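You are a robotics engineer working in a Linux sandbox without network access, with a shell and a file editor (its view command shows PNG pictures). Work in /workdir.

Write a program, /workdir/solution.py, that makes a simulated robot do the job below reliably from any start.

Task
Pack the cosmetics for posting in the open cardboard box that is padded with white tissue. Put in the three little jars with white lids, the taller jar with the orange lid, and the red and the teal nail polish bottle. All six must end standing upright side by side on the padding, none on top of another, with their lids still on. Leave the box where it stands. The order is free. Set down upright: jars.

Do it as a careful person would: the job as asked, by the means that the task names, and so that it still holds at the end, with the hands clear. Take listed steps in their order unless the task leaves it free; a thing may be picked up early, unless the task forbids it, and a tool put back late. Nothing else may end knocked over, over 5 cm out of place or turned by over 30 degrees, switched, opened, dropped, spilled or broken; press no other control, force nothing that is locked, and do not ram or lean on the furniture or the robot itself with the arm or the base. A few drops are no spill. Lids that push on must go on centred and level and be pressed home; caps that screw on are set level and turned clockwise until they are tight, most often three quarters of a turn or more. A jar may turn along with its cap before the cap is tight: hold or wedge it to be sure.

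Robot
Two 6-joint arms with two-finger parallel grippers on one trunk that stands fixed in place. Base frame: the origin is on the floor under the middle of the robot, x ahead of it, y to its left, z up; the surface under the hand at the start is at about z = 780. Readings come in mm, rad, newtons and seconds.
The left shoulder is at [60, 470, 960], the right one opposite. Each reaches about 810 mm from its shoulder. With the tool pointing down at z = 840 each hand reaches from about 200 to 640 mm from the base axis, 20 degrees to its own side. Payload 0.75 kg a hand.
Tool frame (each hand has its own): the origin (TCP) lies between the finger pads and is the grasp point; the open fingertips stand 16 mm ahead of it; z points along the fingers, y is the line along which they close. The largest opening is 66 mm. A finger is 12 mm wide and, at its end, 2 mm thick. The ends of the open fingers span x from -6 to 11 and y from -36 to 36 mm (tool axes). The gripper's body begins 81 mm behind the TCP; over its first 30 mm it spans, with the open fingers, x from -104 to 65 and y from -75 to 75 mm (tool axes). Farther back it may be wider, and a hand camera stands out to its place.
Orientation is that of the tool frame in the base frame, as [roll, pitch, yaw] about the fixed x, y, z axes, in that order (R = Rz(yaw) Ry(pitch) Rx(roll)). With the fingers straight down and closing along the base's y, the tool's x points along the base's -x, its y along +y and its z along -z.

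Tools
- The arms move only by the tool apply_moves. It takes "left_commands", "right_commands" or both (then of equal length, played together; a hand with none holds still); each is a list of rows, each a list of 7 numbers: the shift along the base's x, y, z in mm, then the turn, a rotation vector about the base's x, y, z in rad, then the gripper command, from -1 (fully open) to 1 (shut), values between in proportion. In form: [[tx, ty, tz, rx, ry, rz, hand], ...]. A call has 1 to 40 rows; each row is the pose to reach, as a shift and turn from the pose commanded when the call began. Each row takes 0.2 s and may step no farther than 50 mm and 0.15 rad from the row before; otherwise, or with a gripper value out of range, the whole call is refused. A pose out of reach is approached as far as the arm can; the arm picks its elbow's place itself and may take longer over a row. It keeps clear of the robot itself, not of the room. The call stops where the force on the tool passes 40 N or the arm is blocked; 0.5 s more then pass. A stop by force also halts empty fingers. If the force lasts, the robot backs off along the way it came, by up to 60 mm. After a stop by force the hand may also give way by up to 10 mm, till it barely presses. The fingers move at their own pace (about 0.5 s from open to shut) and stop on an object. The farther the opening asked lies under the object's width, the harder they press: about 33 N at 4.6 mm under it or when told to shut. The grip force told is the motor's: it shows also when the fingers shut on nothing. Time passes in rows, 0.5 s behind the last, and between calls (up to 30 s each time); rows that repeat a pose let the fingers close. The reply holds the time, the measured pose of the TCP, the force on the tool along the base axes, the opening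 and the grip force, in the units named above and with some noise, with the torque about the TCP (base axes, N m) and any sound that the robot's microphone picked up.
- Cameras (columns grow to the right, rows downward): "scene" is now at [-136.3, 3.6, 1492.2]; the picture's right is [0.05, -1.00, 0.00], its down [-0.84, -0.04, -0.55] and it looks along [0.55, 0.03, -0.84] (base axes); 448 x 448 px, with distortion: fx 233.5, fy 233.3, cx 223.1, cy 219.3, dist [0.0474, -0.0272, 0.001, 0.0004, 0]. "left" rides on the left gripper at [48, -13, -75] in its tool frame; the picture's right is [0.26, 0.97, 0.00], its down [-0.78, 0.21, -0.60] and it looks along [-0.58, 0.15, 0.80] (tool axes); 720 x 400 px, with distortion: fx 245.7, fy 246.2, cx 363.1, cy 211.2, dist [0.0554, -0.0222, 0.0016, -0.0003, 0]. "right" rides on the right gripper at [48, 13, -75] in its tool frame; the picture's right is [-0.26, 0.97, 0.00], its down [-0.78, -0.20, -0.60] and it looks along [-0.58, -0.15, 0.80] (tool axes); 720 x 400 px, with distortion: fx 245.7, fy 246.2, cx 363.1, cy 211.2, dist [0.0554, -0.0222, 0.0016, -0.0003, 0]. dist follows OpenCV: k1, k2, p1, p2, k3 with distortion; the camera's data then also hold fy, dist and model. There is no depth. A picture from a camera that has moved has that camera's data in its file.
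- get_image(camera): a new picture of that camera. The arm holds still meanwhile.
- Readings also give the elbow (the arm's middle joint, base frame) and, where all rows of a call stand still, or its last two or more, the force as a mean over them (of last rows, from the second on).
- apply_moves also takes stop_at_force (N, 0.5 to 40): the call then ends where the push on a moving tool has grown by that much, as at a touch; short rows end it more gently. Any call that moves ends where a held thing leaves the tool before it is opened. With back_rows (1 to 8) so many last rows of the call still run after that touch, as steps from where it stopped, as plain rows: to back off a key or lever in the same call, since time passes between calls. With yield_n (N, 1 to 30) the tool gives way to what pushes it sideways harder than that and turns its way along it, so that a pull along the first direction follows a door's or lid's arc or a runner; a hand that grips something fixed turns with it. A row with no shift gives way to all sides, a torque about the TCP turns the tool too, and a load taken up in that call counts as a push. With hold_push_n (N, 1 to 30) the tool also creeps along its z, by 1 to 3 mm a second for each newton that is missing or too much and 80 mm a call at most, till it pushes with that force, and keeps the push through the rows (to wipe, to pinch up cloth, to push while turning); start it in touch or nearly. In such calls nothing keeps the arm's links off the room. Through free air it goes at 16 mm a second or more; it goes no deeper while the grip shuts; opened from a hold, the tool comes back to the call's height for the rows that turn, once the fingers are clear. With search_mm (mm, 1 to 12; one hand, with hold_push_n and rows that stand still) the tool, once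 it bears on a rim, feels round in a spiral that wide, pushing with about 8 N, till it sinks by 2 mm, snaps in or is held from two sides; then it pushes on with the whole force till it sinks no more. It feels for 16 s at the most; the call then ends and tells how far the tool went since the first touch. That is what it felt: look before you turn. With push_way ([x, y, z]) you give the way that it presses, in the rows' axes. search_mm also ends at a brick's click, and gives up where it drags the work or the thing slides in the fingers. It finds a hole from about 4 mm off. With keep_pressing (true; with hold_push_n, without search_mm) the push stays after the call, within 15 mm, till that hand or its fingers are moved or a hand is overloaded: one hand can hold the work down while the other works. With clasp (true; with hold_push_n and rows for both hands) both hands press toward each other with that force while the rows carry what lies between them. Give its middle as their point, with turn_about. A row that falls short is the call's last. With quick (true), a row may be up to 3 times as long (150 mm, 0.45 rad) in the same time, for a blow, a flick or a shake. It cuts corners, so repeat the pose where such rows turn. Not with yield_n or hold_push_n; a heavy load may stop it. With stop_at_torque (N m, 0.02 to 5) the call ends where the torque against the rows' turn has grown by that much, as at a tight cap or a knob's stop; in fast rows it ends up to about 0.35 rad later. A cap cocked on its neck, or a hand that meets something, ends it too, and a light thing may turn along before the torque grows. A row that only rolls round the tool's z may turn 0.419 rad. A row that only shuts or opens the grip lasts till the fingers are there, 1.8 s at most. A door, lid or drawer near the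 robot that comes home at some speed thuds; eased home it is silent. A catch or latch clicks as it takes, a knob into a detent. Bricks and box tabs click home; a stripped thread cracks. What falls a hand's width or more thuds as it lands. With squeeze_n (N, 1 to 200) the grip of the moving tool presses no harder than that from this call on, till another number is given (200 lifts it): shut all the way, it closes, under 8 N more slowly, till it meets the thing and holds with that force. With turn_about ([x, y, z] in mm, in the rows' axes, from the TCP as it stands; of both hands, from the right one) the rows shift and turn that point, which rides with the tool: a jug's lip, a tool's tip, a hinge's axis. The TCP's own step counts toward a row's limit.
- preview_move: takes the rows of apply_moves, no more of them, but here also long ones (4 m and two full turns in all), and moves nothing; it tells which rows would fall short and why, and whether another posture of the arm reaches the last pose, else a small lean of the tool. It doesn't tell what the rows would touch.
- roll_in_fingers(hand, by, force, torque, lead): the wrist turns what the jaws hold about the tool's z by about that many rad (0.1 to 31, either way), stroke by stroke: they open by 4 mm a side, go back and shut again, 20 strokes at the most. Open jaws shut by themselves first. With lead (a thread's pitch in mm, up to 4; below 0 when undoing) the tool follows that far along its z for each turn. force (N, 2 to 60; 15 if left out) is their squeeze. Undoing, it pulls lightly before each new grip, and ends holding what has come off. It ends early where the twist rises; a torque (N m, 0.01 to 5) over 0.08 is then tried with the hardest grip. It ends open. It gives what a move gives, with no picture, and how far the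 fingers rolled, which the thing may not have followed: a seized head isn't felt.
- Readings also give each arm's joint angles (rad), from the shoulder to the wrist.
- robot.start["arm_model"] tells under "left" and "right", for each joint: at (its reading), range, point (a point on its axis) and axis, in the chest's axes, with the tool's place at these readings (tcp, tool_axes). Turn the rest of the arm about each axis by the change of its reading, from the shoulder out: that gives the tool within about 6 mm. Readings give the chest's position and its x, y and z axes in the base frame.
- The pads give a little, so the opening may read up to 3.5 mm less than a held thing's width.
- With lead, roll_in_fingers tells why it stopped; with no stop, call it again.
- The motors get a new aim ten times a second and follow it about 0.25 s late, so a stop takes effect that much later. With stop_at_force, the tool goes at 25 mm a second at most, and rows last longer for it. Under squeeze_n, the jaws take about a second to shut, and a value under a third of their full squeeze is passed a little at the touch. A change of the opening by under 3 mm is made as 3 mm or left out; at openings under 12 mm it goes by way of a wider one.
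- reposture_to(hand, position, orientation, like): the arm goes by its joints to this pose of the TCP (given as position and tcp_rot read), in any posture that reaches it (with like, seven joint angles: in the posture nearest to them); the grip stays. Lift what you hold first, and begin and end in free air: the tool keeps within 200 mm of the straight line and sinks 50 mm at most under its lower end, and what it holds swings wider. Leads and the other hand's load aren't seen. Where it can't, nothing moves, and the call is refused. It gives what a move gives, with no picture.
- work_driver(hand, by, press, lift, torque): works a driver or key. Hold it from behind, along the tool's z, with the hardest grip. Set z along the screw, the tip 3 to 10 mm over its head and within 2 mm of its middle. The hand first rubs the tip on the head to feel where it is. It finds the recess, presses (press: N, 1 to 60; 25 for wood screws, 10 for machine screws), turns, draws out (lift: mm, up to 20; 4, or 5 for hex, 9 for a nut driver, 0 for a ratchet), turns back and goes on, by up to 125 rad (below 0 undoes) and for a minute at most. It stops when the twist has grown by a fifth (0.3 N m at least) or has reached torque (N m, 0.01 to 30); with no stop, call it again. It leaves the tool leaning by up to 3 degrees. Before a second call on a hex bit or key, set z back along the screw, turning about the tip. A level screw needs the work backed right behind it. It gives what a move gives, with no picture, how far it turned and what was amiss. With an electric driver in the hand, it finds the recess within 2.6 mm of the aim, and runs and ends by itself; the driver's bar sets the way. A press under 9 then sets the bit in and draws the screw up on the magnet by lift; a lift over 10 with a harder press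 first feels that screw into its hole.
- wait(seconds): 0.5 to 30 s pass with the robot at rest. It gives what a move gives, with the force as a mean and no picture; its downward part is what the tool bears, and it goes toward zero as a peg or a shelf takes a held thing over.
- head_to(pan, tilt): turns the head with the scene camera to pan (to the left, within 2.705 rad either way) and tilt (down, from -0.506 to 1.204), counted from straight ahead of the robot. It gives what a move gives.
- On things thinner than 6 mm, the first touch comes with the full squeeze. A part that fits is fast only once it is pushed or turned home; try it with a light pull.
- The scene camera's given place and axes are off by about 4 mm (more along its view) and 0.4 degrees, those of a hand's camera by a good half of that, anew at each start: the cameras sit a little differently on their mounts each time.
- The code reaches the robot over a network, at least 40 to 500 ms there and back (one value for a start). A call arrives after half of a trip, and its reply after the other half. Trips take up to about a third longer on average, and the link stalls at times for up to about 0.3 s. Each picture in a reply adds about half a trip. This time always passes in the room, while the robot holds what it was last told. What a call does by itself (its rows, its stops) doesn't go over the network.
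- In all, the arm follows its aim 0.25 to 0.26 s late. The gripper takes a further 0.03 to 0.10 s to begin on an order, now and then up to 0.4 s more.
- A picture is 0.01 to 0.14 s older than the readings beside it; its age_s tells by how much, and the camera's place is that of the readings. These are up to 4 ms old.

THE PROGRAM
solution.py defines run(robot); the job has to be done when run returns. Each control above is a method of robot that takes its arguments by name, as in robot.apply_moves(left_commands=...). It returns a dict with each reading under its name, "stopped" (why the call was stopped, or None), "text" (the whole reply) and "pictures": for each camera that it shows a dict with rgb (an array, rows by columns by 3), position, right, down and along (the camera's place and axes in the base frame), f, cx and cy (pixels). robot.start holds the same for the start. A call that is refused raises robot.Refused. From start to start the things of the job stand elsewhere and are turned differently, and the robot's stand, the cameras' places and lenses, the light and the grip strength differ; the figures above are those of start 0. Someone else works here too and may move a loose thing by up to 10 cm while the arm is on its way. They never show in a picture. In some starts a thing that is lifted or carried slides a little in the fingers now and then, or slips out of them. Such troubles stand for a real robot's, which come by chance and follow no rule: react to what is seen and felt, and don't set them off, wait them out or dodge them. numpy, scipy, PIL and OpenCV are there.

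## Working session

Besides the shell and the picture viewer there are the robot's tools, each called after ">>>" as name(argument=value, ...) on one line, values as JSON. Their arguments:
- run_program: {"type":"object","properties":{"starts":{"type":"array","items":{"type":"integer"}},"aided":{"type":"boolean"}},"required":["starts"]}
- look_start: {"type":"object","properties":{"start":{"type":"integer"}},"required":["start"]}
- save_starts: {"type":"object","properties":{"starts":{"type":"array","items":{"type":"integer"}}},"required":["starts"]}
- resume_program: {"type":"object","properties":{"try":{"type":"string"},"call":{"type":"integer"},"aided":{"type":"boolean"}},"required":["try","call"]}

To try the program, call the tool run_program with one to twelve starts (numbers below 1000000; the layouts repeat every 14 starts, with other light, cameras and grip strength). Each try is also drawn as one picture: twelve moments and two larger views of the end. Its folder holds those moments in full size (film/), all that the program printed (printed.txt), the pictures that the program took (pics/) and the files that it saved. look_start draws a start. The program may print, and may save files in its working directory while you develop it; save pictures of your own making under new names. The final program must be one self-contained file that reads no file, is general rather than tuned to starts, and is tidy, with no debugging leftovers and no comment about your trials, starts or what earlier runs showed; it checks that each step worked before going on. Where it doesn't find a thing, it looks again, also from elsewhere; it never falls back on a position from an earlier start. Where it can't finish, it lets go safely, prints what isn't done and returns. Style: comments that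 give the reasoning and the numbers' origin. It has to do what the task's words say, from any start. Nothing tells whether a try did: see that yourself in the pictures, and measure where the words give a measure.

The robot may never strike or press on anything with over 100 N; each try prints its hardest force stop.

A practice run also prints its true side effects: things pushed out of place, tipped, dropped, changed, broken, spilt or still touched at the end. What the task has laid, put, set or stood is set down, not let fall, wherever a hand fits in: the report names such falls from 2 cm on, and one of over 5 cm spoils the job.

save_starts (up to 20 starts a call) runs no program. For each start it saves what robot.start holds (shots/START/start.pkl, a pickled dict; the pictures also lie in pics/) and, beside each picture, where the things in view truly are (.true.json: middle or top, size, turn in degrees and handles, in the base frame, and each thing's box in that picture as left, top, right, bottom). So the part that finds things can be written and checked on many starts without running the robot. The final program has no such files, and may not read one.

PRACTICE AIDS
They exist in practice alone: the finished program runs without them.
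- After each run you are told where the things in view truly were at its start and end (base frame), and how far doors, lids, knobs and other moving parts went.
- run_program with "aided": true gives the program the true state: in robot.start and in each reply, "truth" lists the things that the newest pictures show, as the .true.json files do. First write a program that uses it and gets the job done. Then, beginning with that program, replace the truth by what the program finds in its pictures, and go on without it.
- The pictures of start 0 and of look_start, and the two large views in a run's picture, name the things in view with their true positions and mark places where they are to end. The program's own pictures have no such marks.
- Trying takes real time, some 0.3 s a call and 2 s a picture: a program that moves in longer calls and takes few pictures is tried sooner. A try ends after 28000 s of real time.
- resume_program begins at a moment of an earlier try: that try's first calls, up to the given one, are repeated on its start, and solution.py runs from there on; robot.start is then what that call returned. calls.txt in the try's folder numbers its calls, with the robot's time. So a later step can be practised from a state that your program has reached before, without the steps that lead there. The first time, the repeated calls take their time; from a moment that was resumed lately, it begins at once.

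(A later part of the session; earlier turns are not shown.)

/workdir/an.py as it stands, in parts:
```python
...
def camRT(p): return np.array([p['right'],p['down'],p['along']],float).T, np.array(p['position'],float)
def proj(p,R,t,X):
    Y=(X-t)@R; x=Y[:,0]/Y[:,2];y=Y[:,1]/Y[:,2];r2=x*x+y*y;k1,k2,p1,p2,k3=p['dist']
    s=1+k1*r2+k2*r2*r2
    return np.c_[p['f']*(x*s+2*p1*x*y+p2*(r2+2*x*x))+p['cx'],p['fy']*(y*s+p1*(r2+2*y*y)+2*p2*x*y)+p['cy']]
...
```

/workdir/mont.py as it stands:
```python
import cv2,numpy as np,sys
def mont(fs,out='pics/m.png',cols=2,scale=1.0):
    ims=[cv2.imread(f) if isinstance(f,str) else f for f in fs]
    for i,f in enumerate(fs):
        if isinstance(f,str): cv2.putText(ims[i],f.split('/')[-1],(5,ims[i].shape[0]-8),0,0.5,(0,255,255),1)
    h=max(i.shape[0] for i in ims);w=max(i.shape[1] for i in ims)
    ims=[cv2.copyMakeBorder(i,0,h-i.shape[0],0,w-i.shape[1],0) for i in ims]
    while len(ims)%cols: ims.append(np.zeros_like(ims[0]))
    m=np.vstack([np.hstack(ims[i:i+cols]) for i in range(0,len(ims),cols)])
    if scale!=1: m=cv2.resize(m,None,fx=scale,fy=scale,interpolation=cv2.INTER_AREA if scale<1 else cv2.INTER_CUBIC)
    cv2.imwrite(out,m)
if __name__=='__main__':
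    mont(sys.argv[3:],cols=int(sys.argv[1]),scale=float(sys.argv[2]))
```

View /workdir/pics/m.png

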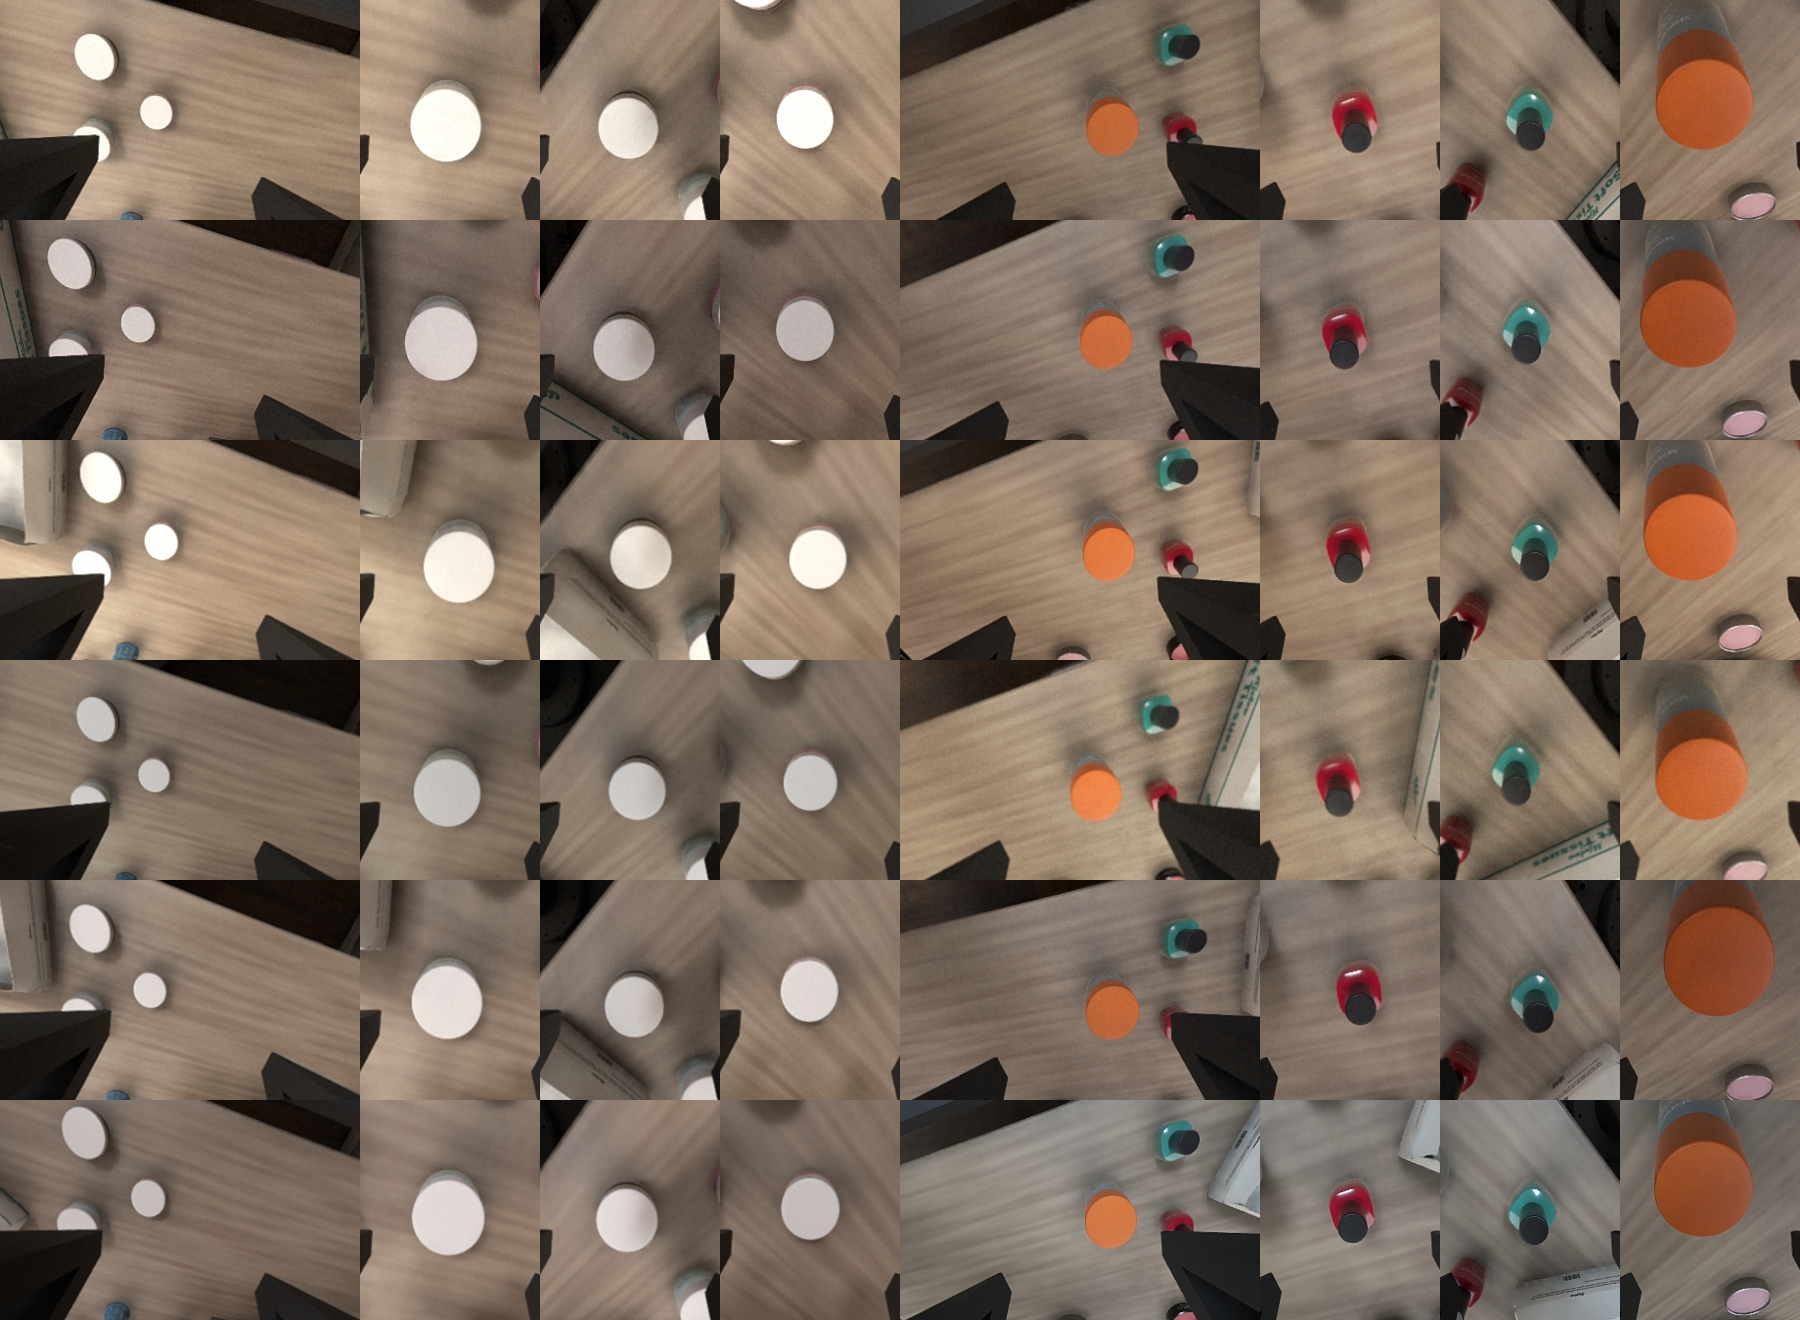

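```bash
cd /workdir; cat > col.py <<'E'
from an2 import *
from mont import mont
import glob
def feats(p):
    R,t=camRT(p)
    g=np.stack(np.meshgrid(np.arange(220,480,6.),np.arange(-400,400,6.)),-1).reshape(-1,2);X=np.c_[g,np.full(len(g),780.)]
    ok=(X-t)@R[:,2]>30;u=proj(p,R,t,X[ok]).round().astype(int);H,W,_=p['rgb'].shape
    Y=(X[ok]-t)@R;u=u[(u[:,0]>=0)&(u[:,0]<W)&(u[:,1]>=0)&(u[:,1]<H)&(np.hypot(Y[:,0],Y[:,1])<1.7*Y[:,2])]
    l=np.log(cv2.GaussianBlur(p['rgb'].astype(np.float32),(0,0),.7)+8)
    s=l[u[:,1],u[:,0]];s=s[(s.mean(1)>np.log(75))&(s[:,0]-s[:,2]>.08)]
    w=np.median(s,0);l=l-w
    return np.stack([l.mean(2),l[...,0]-l[...,2],l[...,1]-(l[...,0]+l[...,2])/2],-1),np.exp(w)-8
ims=[]
for n in [1,2,4,6,8,13]:
    L=pickle.load(open(f'runs/005_start{n}/log.pkl','rb'))
    p=L[0][2]['pictures']['scene'];F,w=feats(p)
    c=lambda a:cv2.resize(a[140:260,130:320],None,fx=2,fy=2,interpolation=cv2.INTER_CUBIC)
    vis=lambda F:[cv2.applyColorMap(np.clip(128+F[...,k]*s,0,255).astype(np.uint8),cv2.COLORMAP_JET) for k,s in enumerate([128,255,600])]
    print(n,w.round())
    ims+= [c(p['rgb'][...,::-1])]+[c(v) for v in vis(F)[:2]]
    tag,cam,o,l=[e for e in L if e[0].startswith('box0')][n%2];p=o['pictures'][cam];F,w=feats(p);print(w.round())
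    ims+=[cv2.resize(v[:300,100:575],(380,240)) for v in vis(F)[:2]]
mont(ims,cols=5)
E
python3 col.py
```

```text
1 [144. 122. 103.]
[138. 118. 100.]
2 [144. 128. 119.]
[151. 127. 110.]
4 [169. 154. 134.]
[160. 138. 116.]
6 [127. 109.  93.]
[127. 113.  98.]
8 [129. 112. 100.]
[133. 114.  98.]
13 [129. 112. 101.]
[125. 116. 107.]
```

View /workdir/pics/m.png

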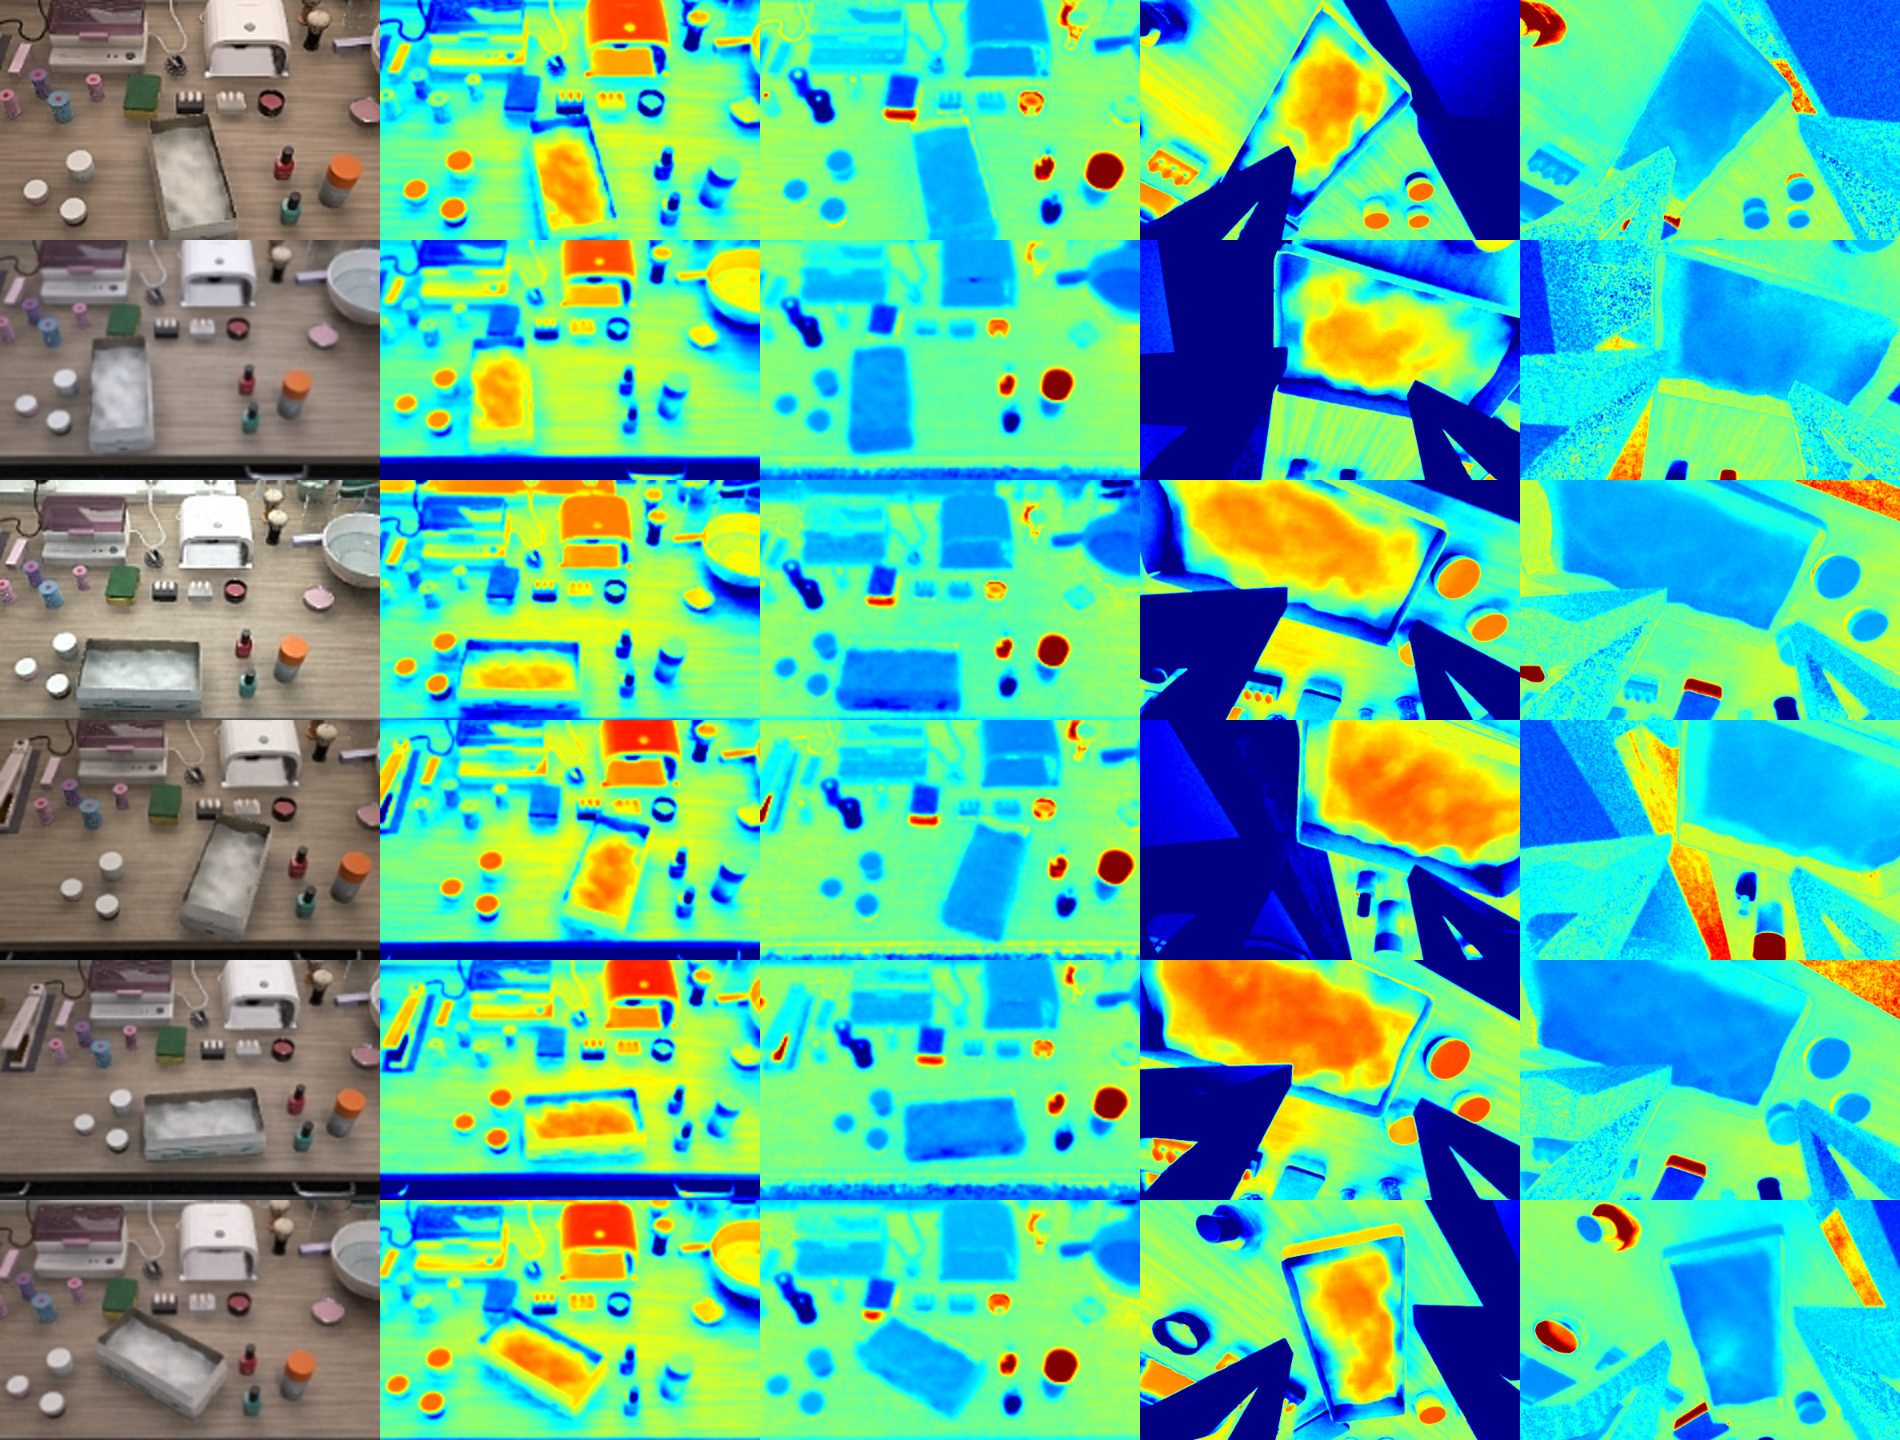

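```bash
cd /workdir && ls && cat exp/common.py && cat exp/e3.py && cat fr.py | head -80
```

```text
an.py
an2.py
col.py
exp
fing.py
fr.py
lay.py
mont.py
pics
plan0.py
runs
shots
showlog.py
solution.py
start0
import numpy as np, pickle, cv2
from scipy.spatial.transform import Rotation as Rot
DOWN=np.array([[-1,0,0],[0,1,0],[0,0,-1.]])
LOG=[]
class Arm:
    def __init__(s,robot,side):
        s.r=robot; s.side=side; st=robot.start
        s.p=np.array(st[side+'_position'],float); s.R=Rot.from_euler('xyz',st[side+'_tcp_rot']).as_matrix(); s.g=-1
    def go(s,p=None,R=None,g=None,step=40,hold=0,**kw):
        p=s.p if p is None else np.array(p,float); R=s.R if R is None else R; g=s.g if g is None else g
        d=p-s.p; rv=Rot.from_matrix(R@s.R.T).as_rotvec()
        n=max(1,int(np.ceil(max(np.linalg.norm(d)/step,np.linalg.norm(rv)/0.13))))
        rows=[[*(d*(i/n)),*(rv*(i/n)),g] for i in range(1,n+1)]
        rows+= [rows[-1]]*hold
        rows=[[float(v) for v in r] for r in rows]
        o=s.r.apply_moves(**{s.side+'_commands':rows},**kw)
        s.p=p;s.R=R;s.g=g;s.o=o
        pr=np.array(o[s.side+'_position']); Rr=Rot.from_euler('xyz',o[s.side+'_tcp_rot']).as_matrix()
        0 and print(s.side,'t',o['clock'],'cmd',p.round(1),'read-cmd',(pr-p).round(1),np.degrees(Rot.from_matrix(Rr@R.T).as_rotvec()).round(1),'F',o[s.side+'_contact_force'],'w',o[s.side+'_gripper_width'],o[s.side+'_gripper_force'],o['stopped'],list(o.get('pictures',{})))
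        return o
def snap(robot,cam,tag,last=None):
    o=robot.get_image(camera=cam)
    LOG.append((tag,cam,o,last))
    return o
def save():
    pickle.dump(LOG,open('log.pkl','wb'))
def yawR(a): return Rot.from_euler('z',a,degrees=True).as_matrix()@DOWN
def toolR(yaw,tilt=0):
    return Rot.from_euler('z',yaw,degrees=True).as_matrix()@Rot.from_euler('y',-tilt,degrees=True).as_matrix()@DOWN
def reach(side,p,R):
    return np.linalg.norm(np.array(p)-200*R[:,2]-[60,470 if side=='left' else -470,960])
MOVES=[]
_go=Arm.go
def go2(s,*a,**k):
    p0,R0=s.p,s.R
    o=_go(s,*a,**k); MOVES.append((s.side,p0,R0,s.p,s.R,{k:v for k,v in o.items() if k.startswith(s.side)})); return o
Arm.go=go2
def save():
    pickle.dump(LOG,open('log.pkl','wb')); pickle.dump(MOVES,open('moves.pkl','wb'))
def run(robot):
    A={'left':Arm(robot,'left'),'right':Arm(robot,'right')}
    A['left'].go([300,380,1060],DOWN);A['right'].go([300,-380,1060],DOWN)
    robot.head_to(pan=0,tilt=0.95)
    o=snap(robot,'scene','clear'); T={t['name']:t for t in robot.start['truth']+o['truth'] if 'centre' in t}; pickle.dump(T,open('truth.pkl','wb'))
    b=T['tissue box'];bc=np.array(b['centre'][:2]);by=b['yaw']
    for side,names,sg in [('left',['eye cream','brow wax','lip balm'],1),('right',['red nail polish','teal nail polish','night cream'],-1)]:
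        a=A[side]; its=[T.get(n+' cap') or T[n+' jar'] for n in names]
        c=np.mean([t['centre'][:2] for t in its],0)
        for k,p in enumerate([[c[0]-30,c[1]+sg*70,1030],[c[0]-20,c[1]-sg*40,980]]):
            o=a.go(p,DOWN,hold=1);snap(robot,side,'survey%d'%k,o)
        for i,t in enumerate(its):
            top=t['foot_top_z'][1];x,y=t['centre'][:2]
            R=toolR([0,-60,30][i]*sg,[0,0,20][i] if side=='right' else 0)
            a.go([x,y,960],R)
            o=a.go([x,y,max(top+50,890 if side=='left' else 915)],R,hold=1);snap(robot,side,'hover '+t['name'],o)
            a.go([x,y,960],R)
        d=np.array([np.cos(np.radians(by)),np.sin(np.radians(by))]);S=np.array([60,470*sg])
        if d@(S-bc)<0:d=-d
        for k,(u,z) in enumerate([(55,935),(10,935)] if side=='left' else [(75,960),(40,990)]):
            xy=bc+u*d; rad=np.degrees(np.arctan2(*(xy-S)[::-1]))
            if side=='left': yaw=rad+((by+90-rad+90)%180-90)
            else: yaw=rad
            for tilt in [0,5,10,15,20,25,30]:
                R=toolR(yaw,tilt)
                if reach(side,[*xy,z+15],R)<590:break
            else: continue
            a.go([*xy,z+15],R)
            o=a.go([*xy,z],R,hold=1);snap(robot,side,'box%d t%d'%(k,tilt),o)
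        a.go([300,380*sg,1060],DOWN)
    snap(robot,'scene','end')
    save()
import numpy as np,pickle,glob
from scipy.spatial.transform import Rotation as Rot
class Kin:
    def __init__(s,m):
        k=[0,1,3,4,5,6]
        s.at=np.array(m['at'])[k];s.pt=np.array(m['point'])[k]+[0,0,960];s.ax=np.array(m['axis'])[k];s.ax/=np.linalg.norm(s.ax,axis=1)[:,None]
        s.p=np.array(m['tcp'])+[0,0,960];s.R=Rot.from_matrix(np.array(m['tool_axes']).T).as_matrix()
    def fk(s,q):
        R=np.eye(3);t=np.zeros(3);ax=[];pt=[]
        for a,c,d in zip(s.ax,s.pt,q-s.at):
            ax.append(R@a);pt.append(R@c+t);Q=Rot.from_rotvec(a*d).as_matrix();t=t+R@(c-Q@c);R=R@Q
        p=R@s.p+t
        return p,R@s.R,np.r_[np.cross(ax,p-np.array(pt)).T,np.array(ax).T]
    def ik(s,p,R,q):
        for i in range(20):
            a,B,J=s.fk(q);e=np.r_[p-a,Rot.from_matrix(R@B.T).as_rotvec()];q=q+np.linalg.solve(J,e)
            if np.abs(e).max()<1e-6:break
        return q
if __name__=='__main__':
  for d in sorted(glob.glob('runs/005_start*')):
    n=int(d.split('start')[1]);st=pickle.load(open(f'shots/{n}/start.pkl','rb'));M=pickle.load(open(d+'/moves.pkl','rb'))
    for side in ['left','right']:
        K=Kin(st['arm_model'][side]);rows=[]
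        for s,p0,R0,p1,R1,o in M:
            if s!=side:continue
            q=np.array(o[s+'_joint angles'])[[0,1,3,4,5,6]]
            qc=K.ik(p1,R1,q);qr=K.ik(np.array(o[s+'_position']),Rot.from_euler('xyz',o[s+'_tcp_rot']).as_matrix(),q)
            f=min(1,25/max(np.linalg.norm(p1-p0),1));qb=K.ik(p1+(p0-p1)*f,Rot.from_rotvec(f*Rot.from_matrix(R0@R1.T).as_rotvec()).as_matrix()@R1,q)
            rows.append(np.r_[qc-qr,qc-qb])
        r=np.array(rows)*1000
        print(n,side[0],' | '.join(f"{np.median(r[r[:,6+j]>12,j]) if (r[:,6+j]>12).any() else np.nan:5.1f} {np.median(r[r[:,6+j]<-12,j]) if (r[:,6+j]<-12).any() else np.nan:5.1f} s{np.std(r[r[:,6+j]>12,j]):.1f}" for j in range(6)))
```

```bash
cd /workdir && cat plan0.py && cat an.py an2.py col.py mont.py showlog.py
```

```text
import numpy as np,time,sys
def hand_points(w):
    P=[]
    for h in (0,12,24,36,48,58,70):
        out=w/2+min(2+.43*h,27); inn=w/2
        x0,x1=-2-.47*h,9+.3*h
        for s in(-1,1):
            P+=[(x0,s*out,16-h),(x1,s*out,16-h),((x0+x1)/2,s*out,16-h),(x0,s*inn,16-h),(x1,s*inn,16-h)]
    P+=[(x,y,-81) for x in(-32,0,30) for y in (-75,-55,55,75)]
    P+=[(x,y,-70) for x in(45,65) for y in(-20,0,20)]
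    P+=[(x,y,-81) for x in(-104,-80,-55) for y in(-22,22)]
    return np.array(P)
# r, height, grip dia, tcp height above foot, side
IT=[(19,26,38,22,1),(20,30,40,24,1),(22,40,44,33,1),(17,72,18,60,-1),(17,72,18,60,-1),(24.5,97,49,82,-1)]
def prism(d,dz): return np.where((d>0)&(dz>0),np.hypot(d,dz),np.maximum(d,dz))
def evalu(X,box,detail=False):
    c,s=np.cos(box[2]),np.sin(box[2]);T=[];pen=0
    for i,(r,H,gd,tz,sd) in enumerate(IT):
        u,v,ph,ta=X[:,i].T;P=HP[i]
        f=-P[:,0]*np.cos(ta)[:,None]+P[:,2]*np.sin(ta)[:,None]; z=tz+3-P[:,0]*np.sin(ta)[:,None]-P[:,2]*np.cos(ta)[:,None]
        a=(ph-box[2])[:,None]
        U=u[:,None]+f*np.cos(a)-P[:,1]*np.sin(a);V=v[:,None]+f*np.sin(a)+P[:,1]*np.cos(a)
        T.append(prism(np.minimum(111-abs(U),54-abs(V)),z-72).min(1))
        T.append(np.minimum(111-abs(u),54-abs(v))-r-2)
        for j in range(i):
            T.append(np.hypot(u-X[:,j,0],v-X[:,j,1])-r-IT[j][0]-2)
            T.append(prism(np.hypot(U-X[:,j,0,None],V-X[:,j,1,None])-IT[j][0],z-3-IT[j][1]).min(1)-1)
        x=box[0]+c*u-s*v-60;y=box[1]+s*u+c*v-470*sd
        zt=(852 if i<5 else 855)+18+tz-960+200*np.cos(ta)
        D=np.sqrt((x-200*np.sin(ta)*np.cos(ph))**2+(y-200*np.sin(ta)*np.sin(ph))**2+zt**2)
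        T.append((592-D)/1+8)
        dy=abs((ph-np.arctan2(y,x)+np.pi)%(2*np.pi)-np.pi)
        pen=pen+.02*(ta/.3)**2+.01*dy**2+np.maximum(dy-2,0)
    T=np.array(T)
    if detail: return T.min(0)
    return np.log(np.exp(-np.clip(T,-60,60)/3).sum(0)+pen*.3)
HP=[hand_points(it[2]+8) for it in IT]
def plan(box,seed=0,N=150,G=700):
    rng=np.random.default_rng(seed)
    def rnd(n): return np.c_[rng.uniform(-90,90,n),rng.uniform(-35,35,n),rng.uniform(-np.pi,np.pi,n),abs(rng.normal(0,.15,n))]
    X=rnd(N*6).reshape(N,6,4);F=evalu(X,box);k=np.arange(N)
    for g in range(G):
        Y=X.copy();i=rng.integers(0,6,N);sc=np.exp(rng.uniform(-3,0,N))[:,None]
        Y[k,i]+=rng.normal(size=(N,4))*[30,20,1,.15]*sc*(rng.random((N,4))<.6)
        j=rng.random(N)<.1; Y[k[j],i[j]]=rnd(j.sum())
        Y[...,3]=Y[...,3].clip(0,.6)
        E=evalu(Y,box);b=E<F;X[b]=Y[b];F[b]=E[b]
        if g>G*.4 and g%40==0:
            o=np.argsort(F);X[o[N//2:]]=X[o[:N-N//2]];F[o[N//2:]]=F[o[:N-N//2]]
    b=F.argmin();return X[b],F[b],evalu(X[b:b+1],box,True)[0]
LAY=[(396,67,-106),(315,-2,-169),(372,128,-175),(307,22,80),(275,82,-91),(298,19,-117),(371,-83,-19),(367,30,-86),(338,-26,95),(348,-31,106),(380,15,-96),(301,-5,-113),(308,10,89),(346,48,-125)]
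if __name__=='__main__':
  for n,(x,y,a) in enumerate(LAY):
    t=time.time();X,F,c=plan((x,y,np.radians(a)))
    print(n,f'{time.time()-t:.1f}s F {F:.2f} clear {c:.1f}',' '.join(f'({u:.0f},{v:.0f},{(np.degrees(p)-a+180)%360-180:.0f},{np.degrees(t):.0f})' for u,v,p,t in X))
import numpy as np,pickle,cv2
from scipy.spatial.transform import Rotation as Rot
from scipy.optimize import least_squares
def camRT(p): return np.array([p['right'],p['down'],p['along']],float).T, np.array(p['position'],float)
def proj(p,R,t,X):
    Y=(X-t)@R; x=Y[:,0]/Y[:,2];y=Y[:,1]/Y[:,2];r2=x*x+y*y;k1,k2,p1,p2,k3=p['dist']
    s=1+k1*r2+k2*r2*r2
    return np.c_[p['f']*(x*s+2*p1*x*y+p2*(r2+2*x*x))+p['cx'],p['fy']*(y*s+p1*(r2+2*y*y)+2*p2*x*y)+p['cy']]
A=np.linspace(0,2*np.pi,90,endpoint=False)
def cyl(t):
    c=t['centre'];r=t['size'][0]/2
    return np.vstack([np.c_[c[0]+r*np.cos(A),c[1]+r*np.sin(A),np.full(90,z)] for z in t['foot_top_z']])
def truepose(p,truth):
    R0,t0=camRT(p); U,_,V=np.linalg.svd(R0);R0=U@V
    th=[t for t in truth if 'box' in t and 'size' in t and (t['name'].endswith('cap') or t['name'] in('gel pot',)) and t['tilt']==0]
    th=[t for t in th if t['box'][0]>-20 and t['box'][2]<740 and t['box'][1]>-30 and t['box'][3]<430]
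    def res(x):
        R=Rot.from_rotvec(x[:3]).as_matrix()@R0;t=t0+x[3:]
        o=[]
        for k in th:
            u=proj(p,R,t,cyl(k)); o+=list(np.r_[u.min(0),u.max(0)]-k['box'])
        return np.r_[o,x[3:]/30,x[:3]/.3]
    s=least_squares(res,np.zeros(6),x_scale=[.01]*3+[1]*3)
    return Rot.from_rotvec(s.x[:3]).as_matrix()@R0,t0+s.x[3:],s.x,len(th),np.sqrt(np.mean(s.fun[:-6]**2)) if th else 0
if __name__=='__main__':
    import sys
    L=pickle.load(open(sys.argv[1],'rb'))
    print(L[1][2]['truth'])
    for tag,cam,o,last in L:
        p=o['pictures'][cam]; tr=o['truth']
        if isinstance(tr,dict): tr=tr[cam] if cam in tr else tr
        if isinstance(tr,dict): tr=tr['things']
        R,t,x,n,rms=truepose(p,tr)
        s=f'{tag:22s} {cam:5s} n{n} rms {rms:.2f} rot {np.degrees(x[:3]).round(1)} cam {x[3:].round(1)}'
        if cam!='scene':
            tcp=np.array(last[cam+'_position']);R0,t0=camRT(p)
            dR=Rot.from_rotvec(x[:3]).as_matrix()
            Rt=Rot.from_euler('xyz',last[cam+'_tcp_rot']).as_matrix()
            s+=f' tcp {(t+dR@(tcp-t0)-tcp).round(1)} rot in tool {np.degrees(Rt.T@x[:3]).round(1)} q {last[cam+"_joint angles"]}'
        print(s)
from an import *
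from scipy.ndimage import map_coordinates,gaussian_filter
def rays(p,uv):
    K=np.array([[p['f'],0,p['cx']],[0,p['fy'],p['cy']],[0,0,1]])
    n=cv2.undistortPointsIter(np.asarray(uv,float).reshape(-1,1,2),K,np.asarray(p['dist'],float),None,None,(3,30,1e-9)).reshape(-1,2)
    return np.c_[n,np.ones(len(n))]
def lids(p):
    g=p['rgb'].min(2)
    ms=cv2.MSER_create(delta=6,min_area=60,max_area=30000,max_variation=0.15)
    regs,_=ms.detectRegions(g); out=[]
    gs=gaussian_filter(g.astype(float),0.7)
    for r in regs:
        h=cv2.convexHull(r)
        if len(h)<8: continue
        e=cv2.fitEllipse(h); A=np.pi*(e[1][0]+1)*(e[1][1]+1)/4
        if abs(len(r)/A-1)>0.06 or min(e[1])<0.5*max(e[1]): continue
        if g[r[:,1],r[:,0]].mean()<140: continue
        if any(np.hypot(e[0][0]-o[0][0],e[0][1]-o[0][1])<min(e[1])/2 for o,_ in out): continue
        for it in range(2):
            a=np.linspace(0,2*np.pi,60,endpoint=False);th=np.radians(e[2]);M=np.array([[np.cos(th),-np.sin(th)],[np.sin(th),np.cos(th)]])
            P=np.c_[np.cos(a)*e[1][0]/2,np.sin(a)*e[1][1]/2]@M.T+e[0];N=np.c_[np.cos(a)/e[1][0],np.sin(a)/e[1][1]]@M.T;N/=np.linalg.norm(N,axis=1)[:,None]
            s=np.arange(-3,3.01,.25);Q=P[:,None]+N[:,None]*s[None,:,None]
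            v=map_coordinates(gs,[Q[...,1],Q[...,0]],order=3,mode='nearest');d=-np.gradient(v,axis=1);k=d.argmax(1)
            E=P+N*s[k][:,None]; e=cv2.fitEllipse(E.astype(np.float32))
        if E[:,1].min()<2 or E[:,0].min()<2 or E[:,0].max()>717: continue
        out.append((e,E))
    return out
def pose(p,truth,dbg=False):
    R0,t0=camRT(p); U,_,V=np.linalg.svd(R0);R0=U@V
    caps=[t for t in truth if t['name'] in('eye cream cap','brow wax cap','lip balm cap')]
    ls=lids(p); M=[]
    for c in caps:
        u=proj(p,R0,t0,np.array([[*c['centre'][:2],c['foot_top_z'][1]]]))[0]
        d=[np.hypot(*(np.array(e[0])-u)) for e,_ in ls]
        if d and min(d)<(35 if p['f']>240 else 6): M.append((c,rays(p,ls[int(np.argmin(d))][1])))
    if not M: return None
    def res(x):
        R=Rot.from_rotvec(x[:3]).as_matrix()@R0;t=t0+x[3:6];o=[]
        for c,r in M:
            d=r@R.T;X=t+d*((c['foot_top_z'][1]-t[2])/d[:,2])[:,None]
            o+=list((np.linalg.norm(X[:,:2]-c['centre'][:2],axis=1)-c['size'][0]/2-x[6])*245/np.linalg.norm(X-t,axis=1))
        return np.r_[o,x[3:6]/30,x[:3]/.3,(x[6]+.3)/.1]
    s=least_squares(res,np.zeros(7),x_scale=[.01]*3+[1]*4,loss='soft_l1',f_scale=.5)
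    return Rot.from_rotvec(s.x[:3]).as_matrix()@R0,t0+s.x[3:6],s.x,len(M),np.sqrt(np.mean(s.fun[:-7]**2))
def show(tag,cam,p,tr,last):
        r=pose(p,tr)
        if r is None: return
        R,t,x,n,rms=r
        s=f'{tag:20s} {cam:5s} n{n} rms {rms:.2f} rot {np.degrees(x[:3]).round(1)} cam {x[3:].round(1)}'
        if cam!='scene':
            tcp=np.array(last[cam+'_position']);R0,t0=camRT(p)
            dR=Rot.from_rotvec(x[:3]).as_matrix()
            Rt=Rot.from_euler('xyz',last[cam+'_tcp_rot']).as_matrix()
            s+=f' tcp {(t+dR@(tcp-t0)-tcp).round(1)} rot in tool {np.degrees(Rt.T@x[:3]).round(1)}'
        print(s)
if __name__=='__main__':
    import sys,json
    L=pickle.load(open(sys.argv[1],'rb'))
    tr=L[0][2]['truth']
    for tag,cam,o,last in L:
        show(tag,cam,o['pictures'][cam],tr,last)
    for s in range(20):
        st=pickle.load(open(f'shots/{s}/start.pkl','rb'))
        tr={t['name']:t for c in ['left','right','scene'] for t in json.load(open(f'shots/{s}/pics/000_{c}.true.json'))['things']}
        show(str(s),'left',st['pictures']['left'],tr.values(),st)
from an2 import *
from mont import mont
import glob
def feats(p):
    R,t=camRT(p)
    g=np.stack(np.meshgrid(np.arange(220,480,6.),np.arange(-400,400,6.)),-1).reshape(-1,2);X=np.c_[g,np.full(len(g),780.)]
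    ok=(X-t)@R[:,2]>30;u=proj(p,R,t,X[ok]).round().astype(int);H,W,_=p['rgb'].shape
    Y=(X[ok]-t)@R;u=u[(u[:,0]>=0)&(u[:,0]<W)&(u[:,1]>=0)&(u[:,1]<H)&(np.hypot(Y[:,0],Y[:,1])<1.7*Y[:,2])]
    l=np.log(cv2.GaussianBlur(p['rgb'].astype(np.float32),(0,0),.7)+8)
    s=l[u[:,1],u[:,0]];s=s[(s.mean(1)>np.log(75))&(s[:,0]-s[:,2]>.08)]
    w=np.median(s,0);l=l-w
    return np.stack([l.mean(2),l[...,0]-l[...,2],l[...,1]-(l[...,0]+l[...,2])/2],-1),np.exp(w)-8
ims=[]
for n in [1,2,4,6,8,13]:
    L=pickle.load(open(f'runs/005_start{n}/log.pkl','rb'))
    p=L[0][2]['pictures']['scene'];F,w=feats(p)
    c=lambda a:cv2.resize(a[140:260,130:320],None,fx=2,fy=2,interpolation=cv2.INTER_CUBIC)
    vis=lambda F:[cv2.applyColorMap(np.clip(128+F[...,k]*s,0,255).astype(np.uint8),cv2.COLORMAP_JET) for k,s in enumerate([128,255,600])]
    print(n,w.round())
    ims+= [c(p['rgb'][...,::-1])]+[c(v) for v in vis(F)[:2]]
    tag,cam,o,l=[e for e in L if e[0].startswith('box0')][n%2];p=o['pictures'][cam];F,w=feats(p);print(w.round())
    ims+=[cv2.resize(v[:300,100:575],(380,240)) for v in vis(F)[:2]]
mont(ims,cols=5)
import cv2,numpy as np,sys
def mont(fs,out='pics/m.png',cols=2,scale=1.0):
    ims=[cv2.imread(f) if isinstance(f,str) else f for f in fs]
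    for i,f in enumerate(fs):
        if isinstance(f,str): cv2.putText(ims[i],f.split('/')[-1],(5,ims[i].shape[0]-8),0,0.5,(0,255,255),1)
    h=max(i.shape[0] for i in ims);w=max(i.shape[1] for i in ims)
    ims=[cv2.copyMakeBorder(i,0,h-i.shape[0],0,w-i.shape[1],0) for i in ims]
    while len(ims)%cols: ims.append(np.zeros_like(ims[0]))
    m=np.vstack([np.hstack(ims[i:i+cols]) for i in range(0,len(ims),cols)])
    if scale!=1: m=cv2.resize(m,None,fx=scale,fy=scale,interpolation=cv2.INTER_AREA if scale<1 else cv2.INTER_CUBIC)
    cv2.imwrite(out,m)
if __name__=='__main__':
    mont(sys.argv[3:],cols=int(sys.argv[1]),scale=float(sys.argv[2]))
import pickle,sys,cv2
from mont import mont
L=pickle.load(open(sys.argv[1],'rb'))
sel=[int(a) for a in sys.argv[2:]]
ims=[]
for i in sel:
    tag,cam,o,l=L[i]; im=o['pictures'][cam]['rgb'][...,::-1].copy(); cv2.putText(im,f'{i} {tag}',(5,390),0,.6,(0,255,255),1); ims.append(im)
mont(ims)
```

View /workdir/start0/pics/000_scene.png

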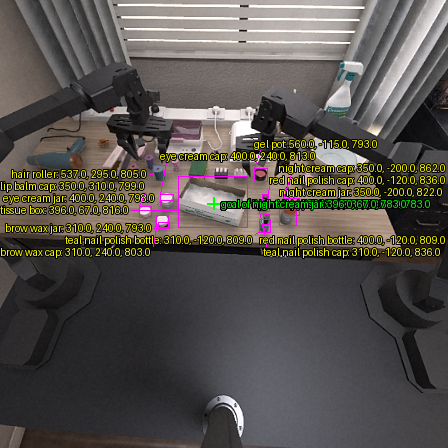

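```bash
cd /workdir && cat > v1.py <<'E'
import pickle,cv2,numpy as np
from mont import mont
ims=[]
for n in [0,1,2,3,4,5,6,8,9,12,13]:
    L=pickle.load(open(f'runs/005_start{n}/log.pkl','rb'))
    p=L[0][2]['pictures']['scene']
    im=cv2.resize(p['rgb'][140:270,110:340,::-1],None,fx=2.6,fy=2.6,interpolation=cv2.INTER_CUBIC); cv2.putText(im,str(n),(5,20),0,.7,(0,255,255),2)
    ims.append(im)
mont(ims,cols=3)
L=pickle.load(open(f'runs/005_start0/log.pkl','rb'))
print([e[0] for e in L])
T=pickle.load(open(f'runs/005_start0/truth.pkl','rb'))
for k,v in T.items(): print(k,{a:b for a,b in v.items() if a!='name'})
E
python v1.py
```

```text
['clear', 'survey0', 'survey1', 'hover eye cream cap', 'hover brow wax cap', 'hover lip balm cap', 'box0 t0', 'box1 t0', 'survey0', 'survey1', 'hover red nail polish cap', 'hover teal nail polish cap', 'hover night cream cap', 'box0 t5', 'box1 t20', 'end']
eye cream jar {'centre': [400.0, 240.0, 798.0], 'size': [42.0, 42.0, 36.0], 'yaw': -90.0, 'tilt': 0, 'foot_top_z': [780.0, 816.0]}
brow wax jar {'centre': [310.0, 240.0, 793.0], 'size': [39.0, 39.0, 26.0], 'yaw': -90.0, 'tilt': 0, 'foot_top_z': [780.0, 806.0]}
lip balm jar {'centre': [350.0, 310.0, 791.0], 'size': [37.0, 37.0, 22.0], 'yaw': -90.0, 'tilt': 0, 'foot_top_z': [780.0, 802.0]}
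red nail polish bottle {'centre': [400.0, -120.0, 809.0], 'size': [31.0, 31.0, 58.0], 'yaw': -90.0, 'tilt': 0, 'foot_top_z': [780.0, 838.0]}
teal nail polish bottle {'centre': [310.0, -120.0, 809.0], 'size': [31.0, 31.0, 58.0], 'yaw': -90.0, 'tilt': 0, 'foot_top_z': [780.0, 838.0]}
night cream jar {'centre': [350.0, -200.0, 822.0], 'size': [45.0, 45.0, 85.0], 'yaw': -90.0, 'tilt': 0, 'foot_top_z': [780.0, 865.0]}
teal nail polish cap {'centre': [310.0, -120.0, 836.0], 'size': [18.0, 18.0, 32.0], 'yaw': -90.0, 'tilt': 0, 'foot_top_z': [820.0, 852.0]}
red nail polish cap {'centre': [400.0, -120.0, 836.0], 'size': [18.0, 18.0, 32.0], 'yaw': -90.0, 'tilt': 0, 'foot_top_z': [820.0, 852.0]}
night cream cap {'centre': [350.0, -200.0, 862.0], 'size': [49.0, 49.0, 30.0], 'yaw': -90.0, 'tilt': 0, 'foot_top_z': [847.0, 877.0]}
eye cream cap {'centre': [400.0, 240.0, 813.0], 'size': [44.0, 44.0, 14.0], 'yaw': -90.0, 'tilt': 0, 'foot_top_z': [806.0, 820.0]}
brow wax cap {'centre': [310.0, 240.0, 803.0], 'size': [40.0, 40.0, 14.0], 'yaw': -90.0, 'tilt': 0, 'foot_top_z': [796.0, 810.0]}
lip balm cap {'centre': [350.0, 310.0, 799.0], 'size': [38.0, 38.0, 14.0], 'yaw': -90.0, 'tilt': 0, 'foot_top_z': [792.0, 806.0]}
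tissue box {'centre': [396.0, 67.0, 816.0], 'size': [232.0, 118.0, 72.0], 'yaw': -106.0, 'tilt': 0, 'foot_top_z': [780.0, 852.0]}
hair roller {'centre': [537.0, 295.0, 805.0], 'size': [40.0, 40.0, 50.0], 'yaw': -90.0, 'tilt': 0, 'foot_top_z': [780.0, 830.0]}
gel pot {'centre': [560.0, -115.0, 793.0], 'size': [52.0, 52.0, 26.0], 'yaw': -90.0, 'tilt': 0, 'foot_top_z': [780.0, 806.0]}
brush soap {'centre': [538.0, -300.0, 790.0], 'size': [64.0, 64.0, 20.0], 'yaw': -90.0, 'tilt': 0, 'foot_top_z': [780.0, 800.0]}
```

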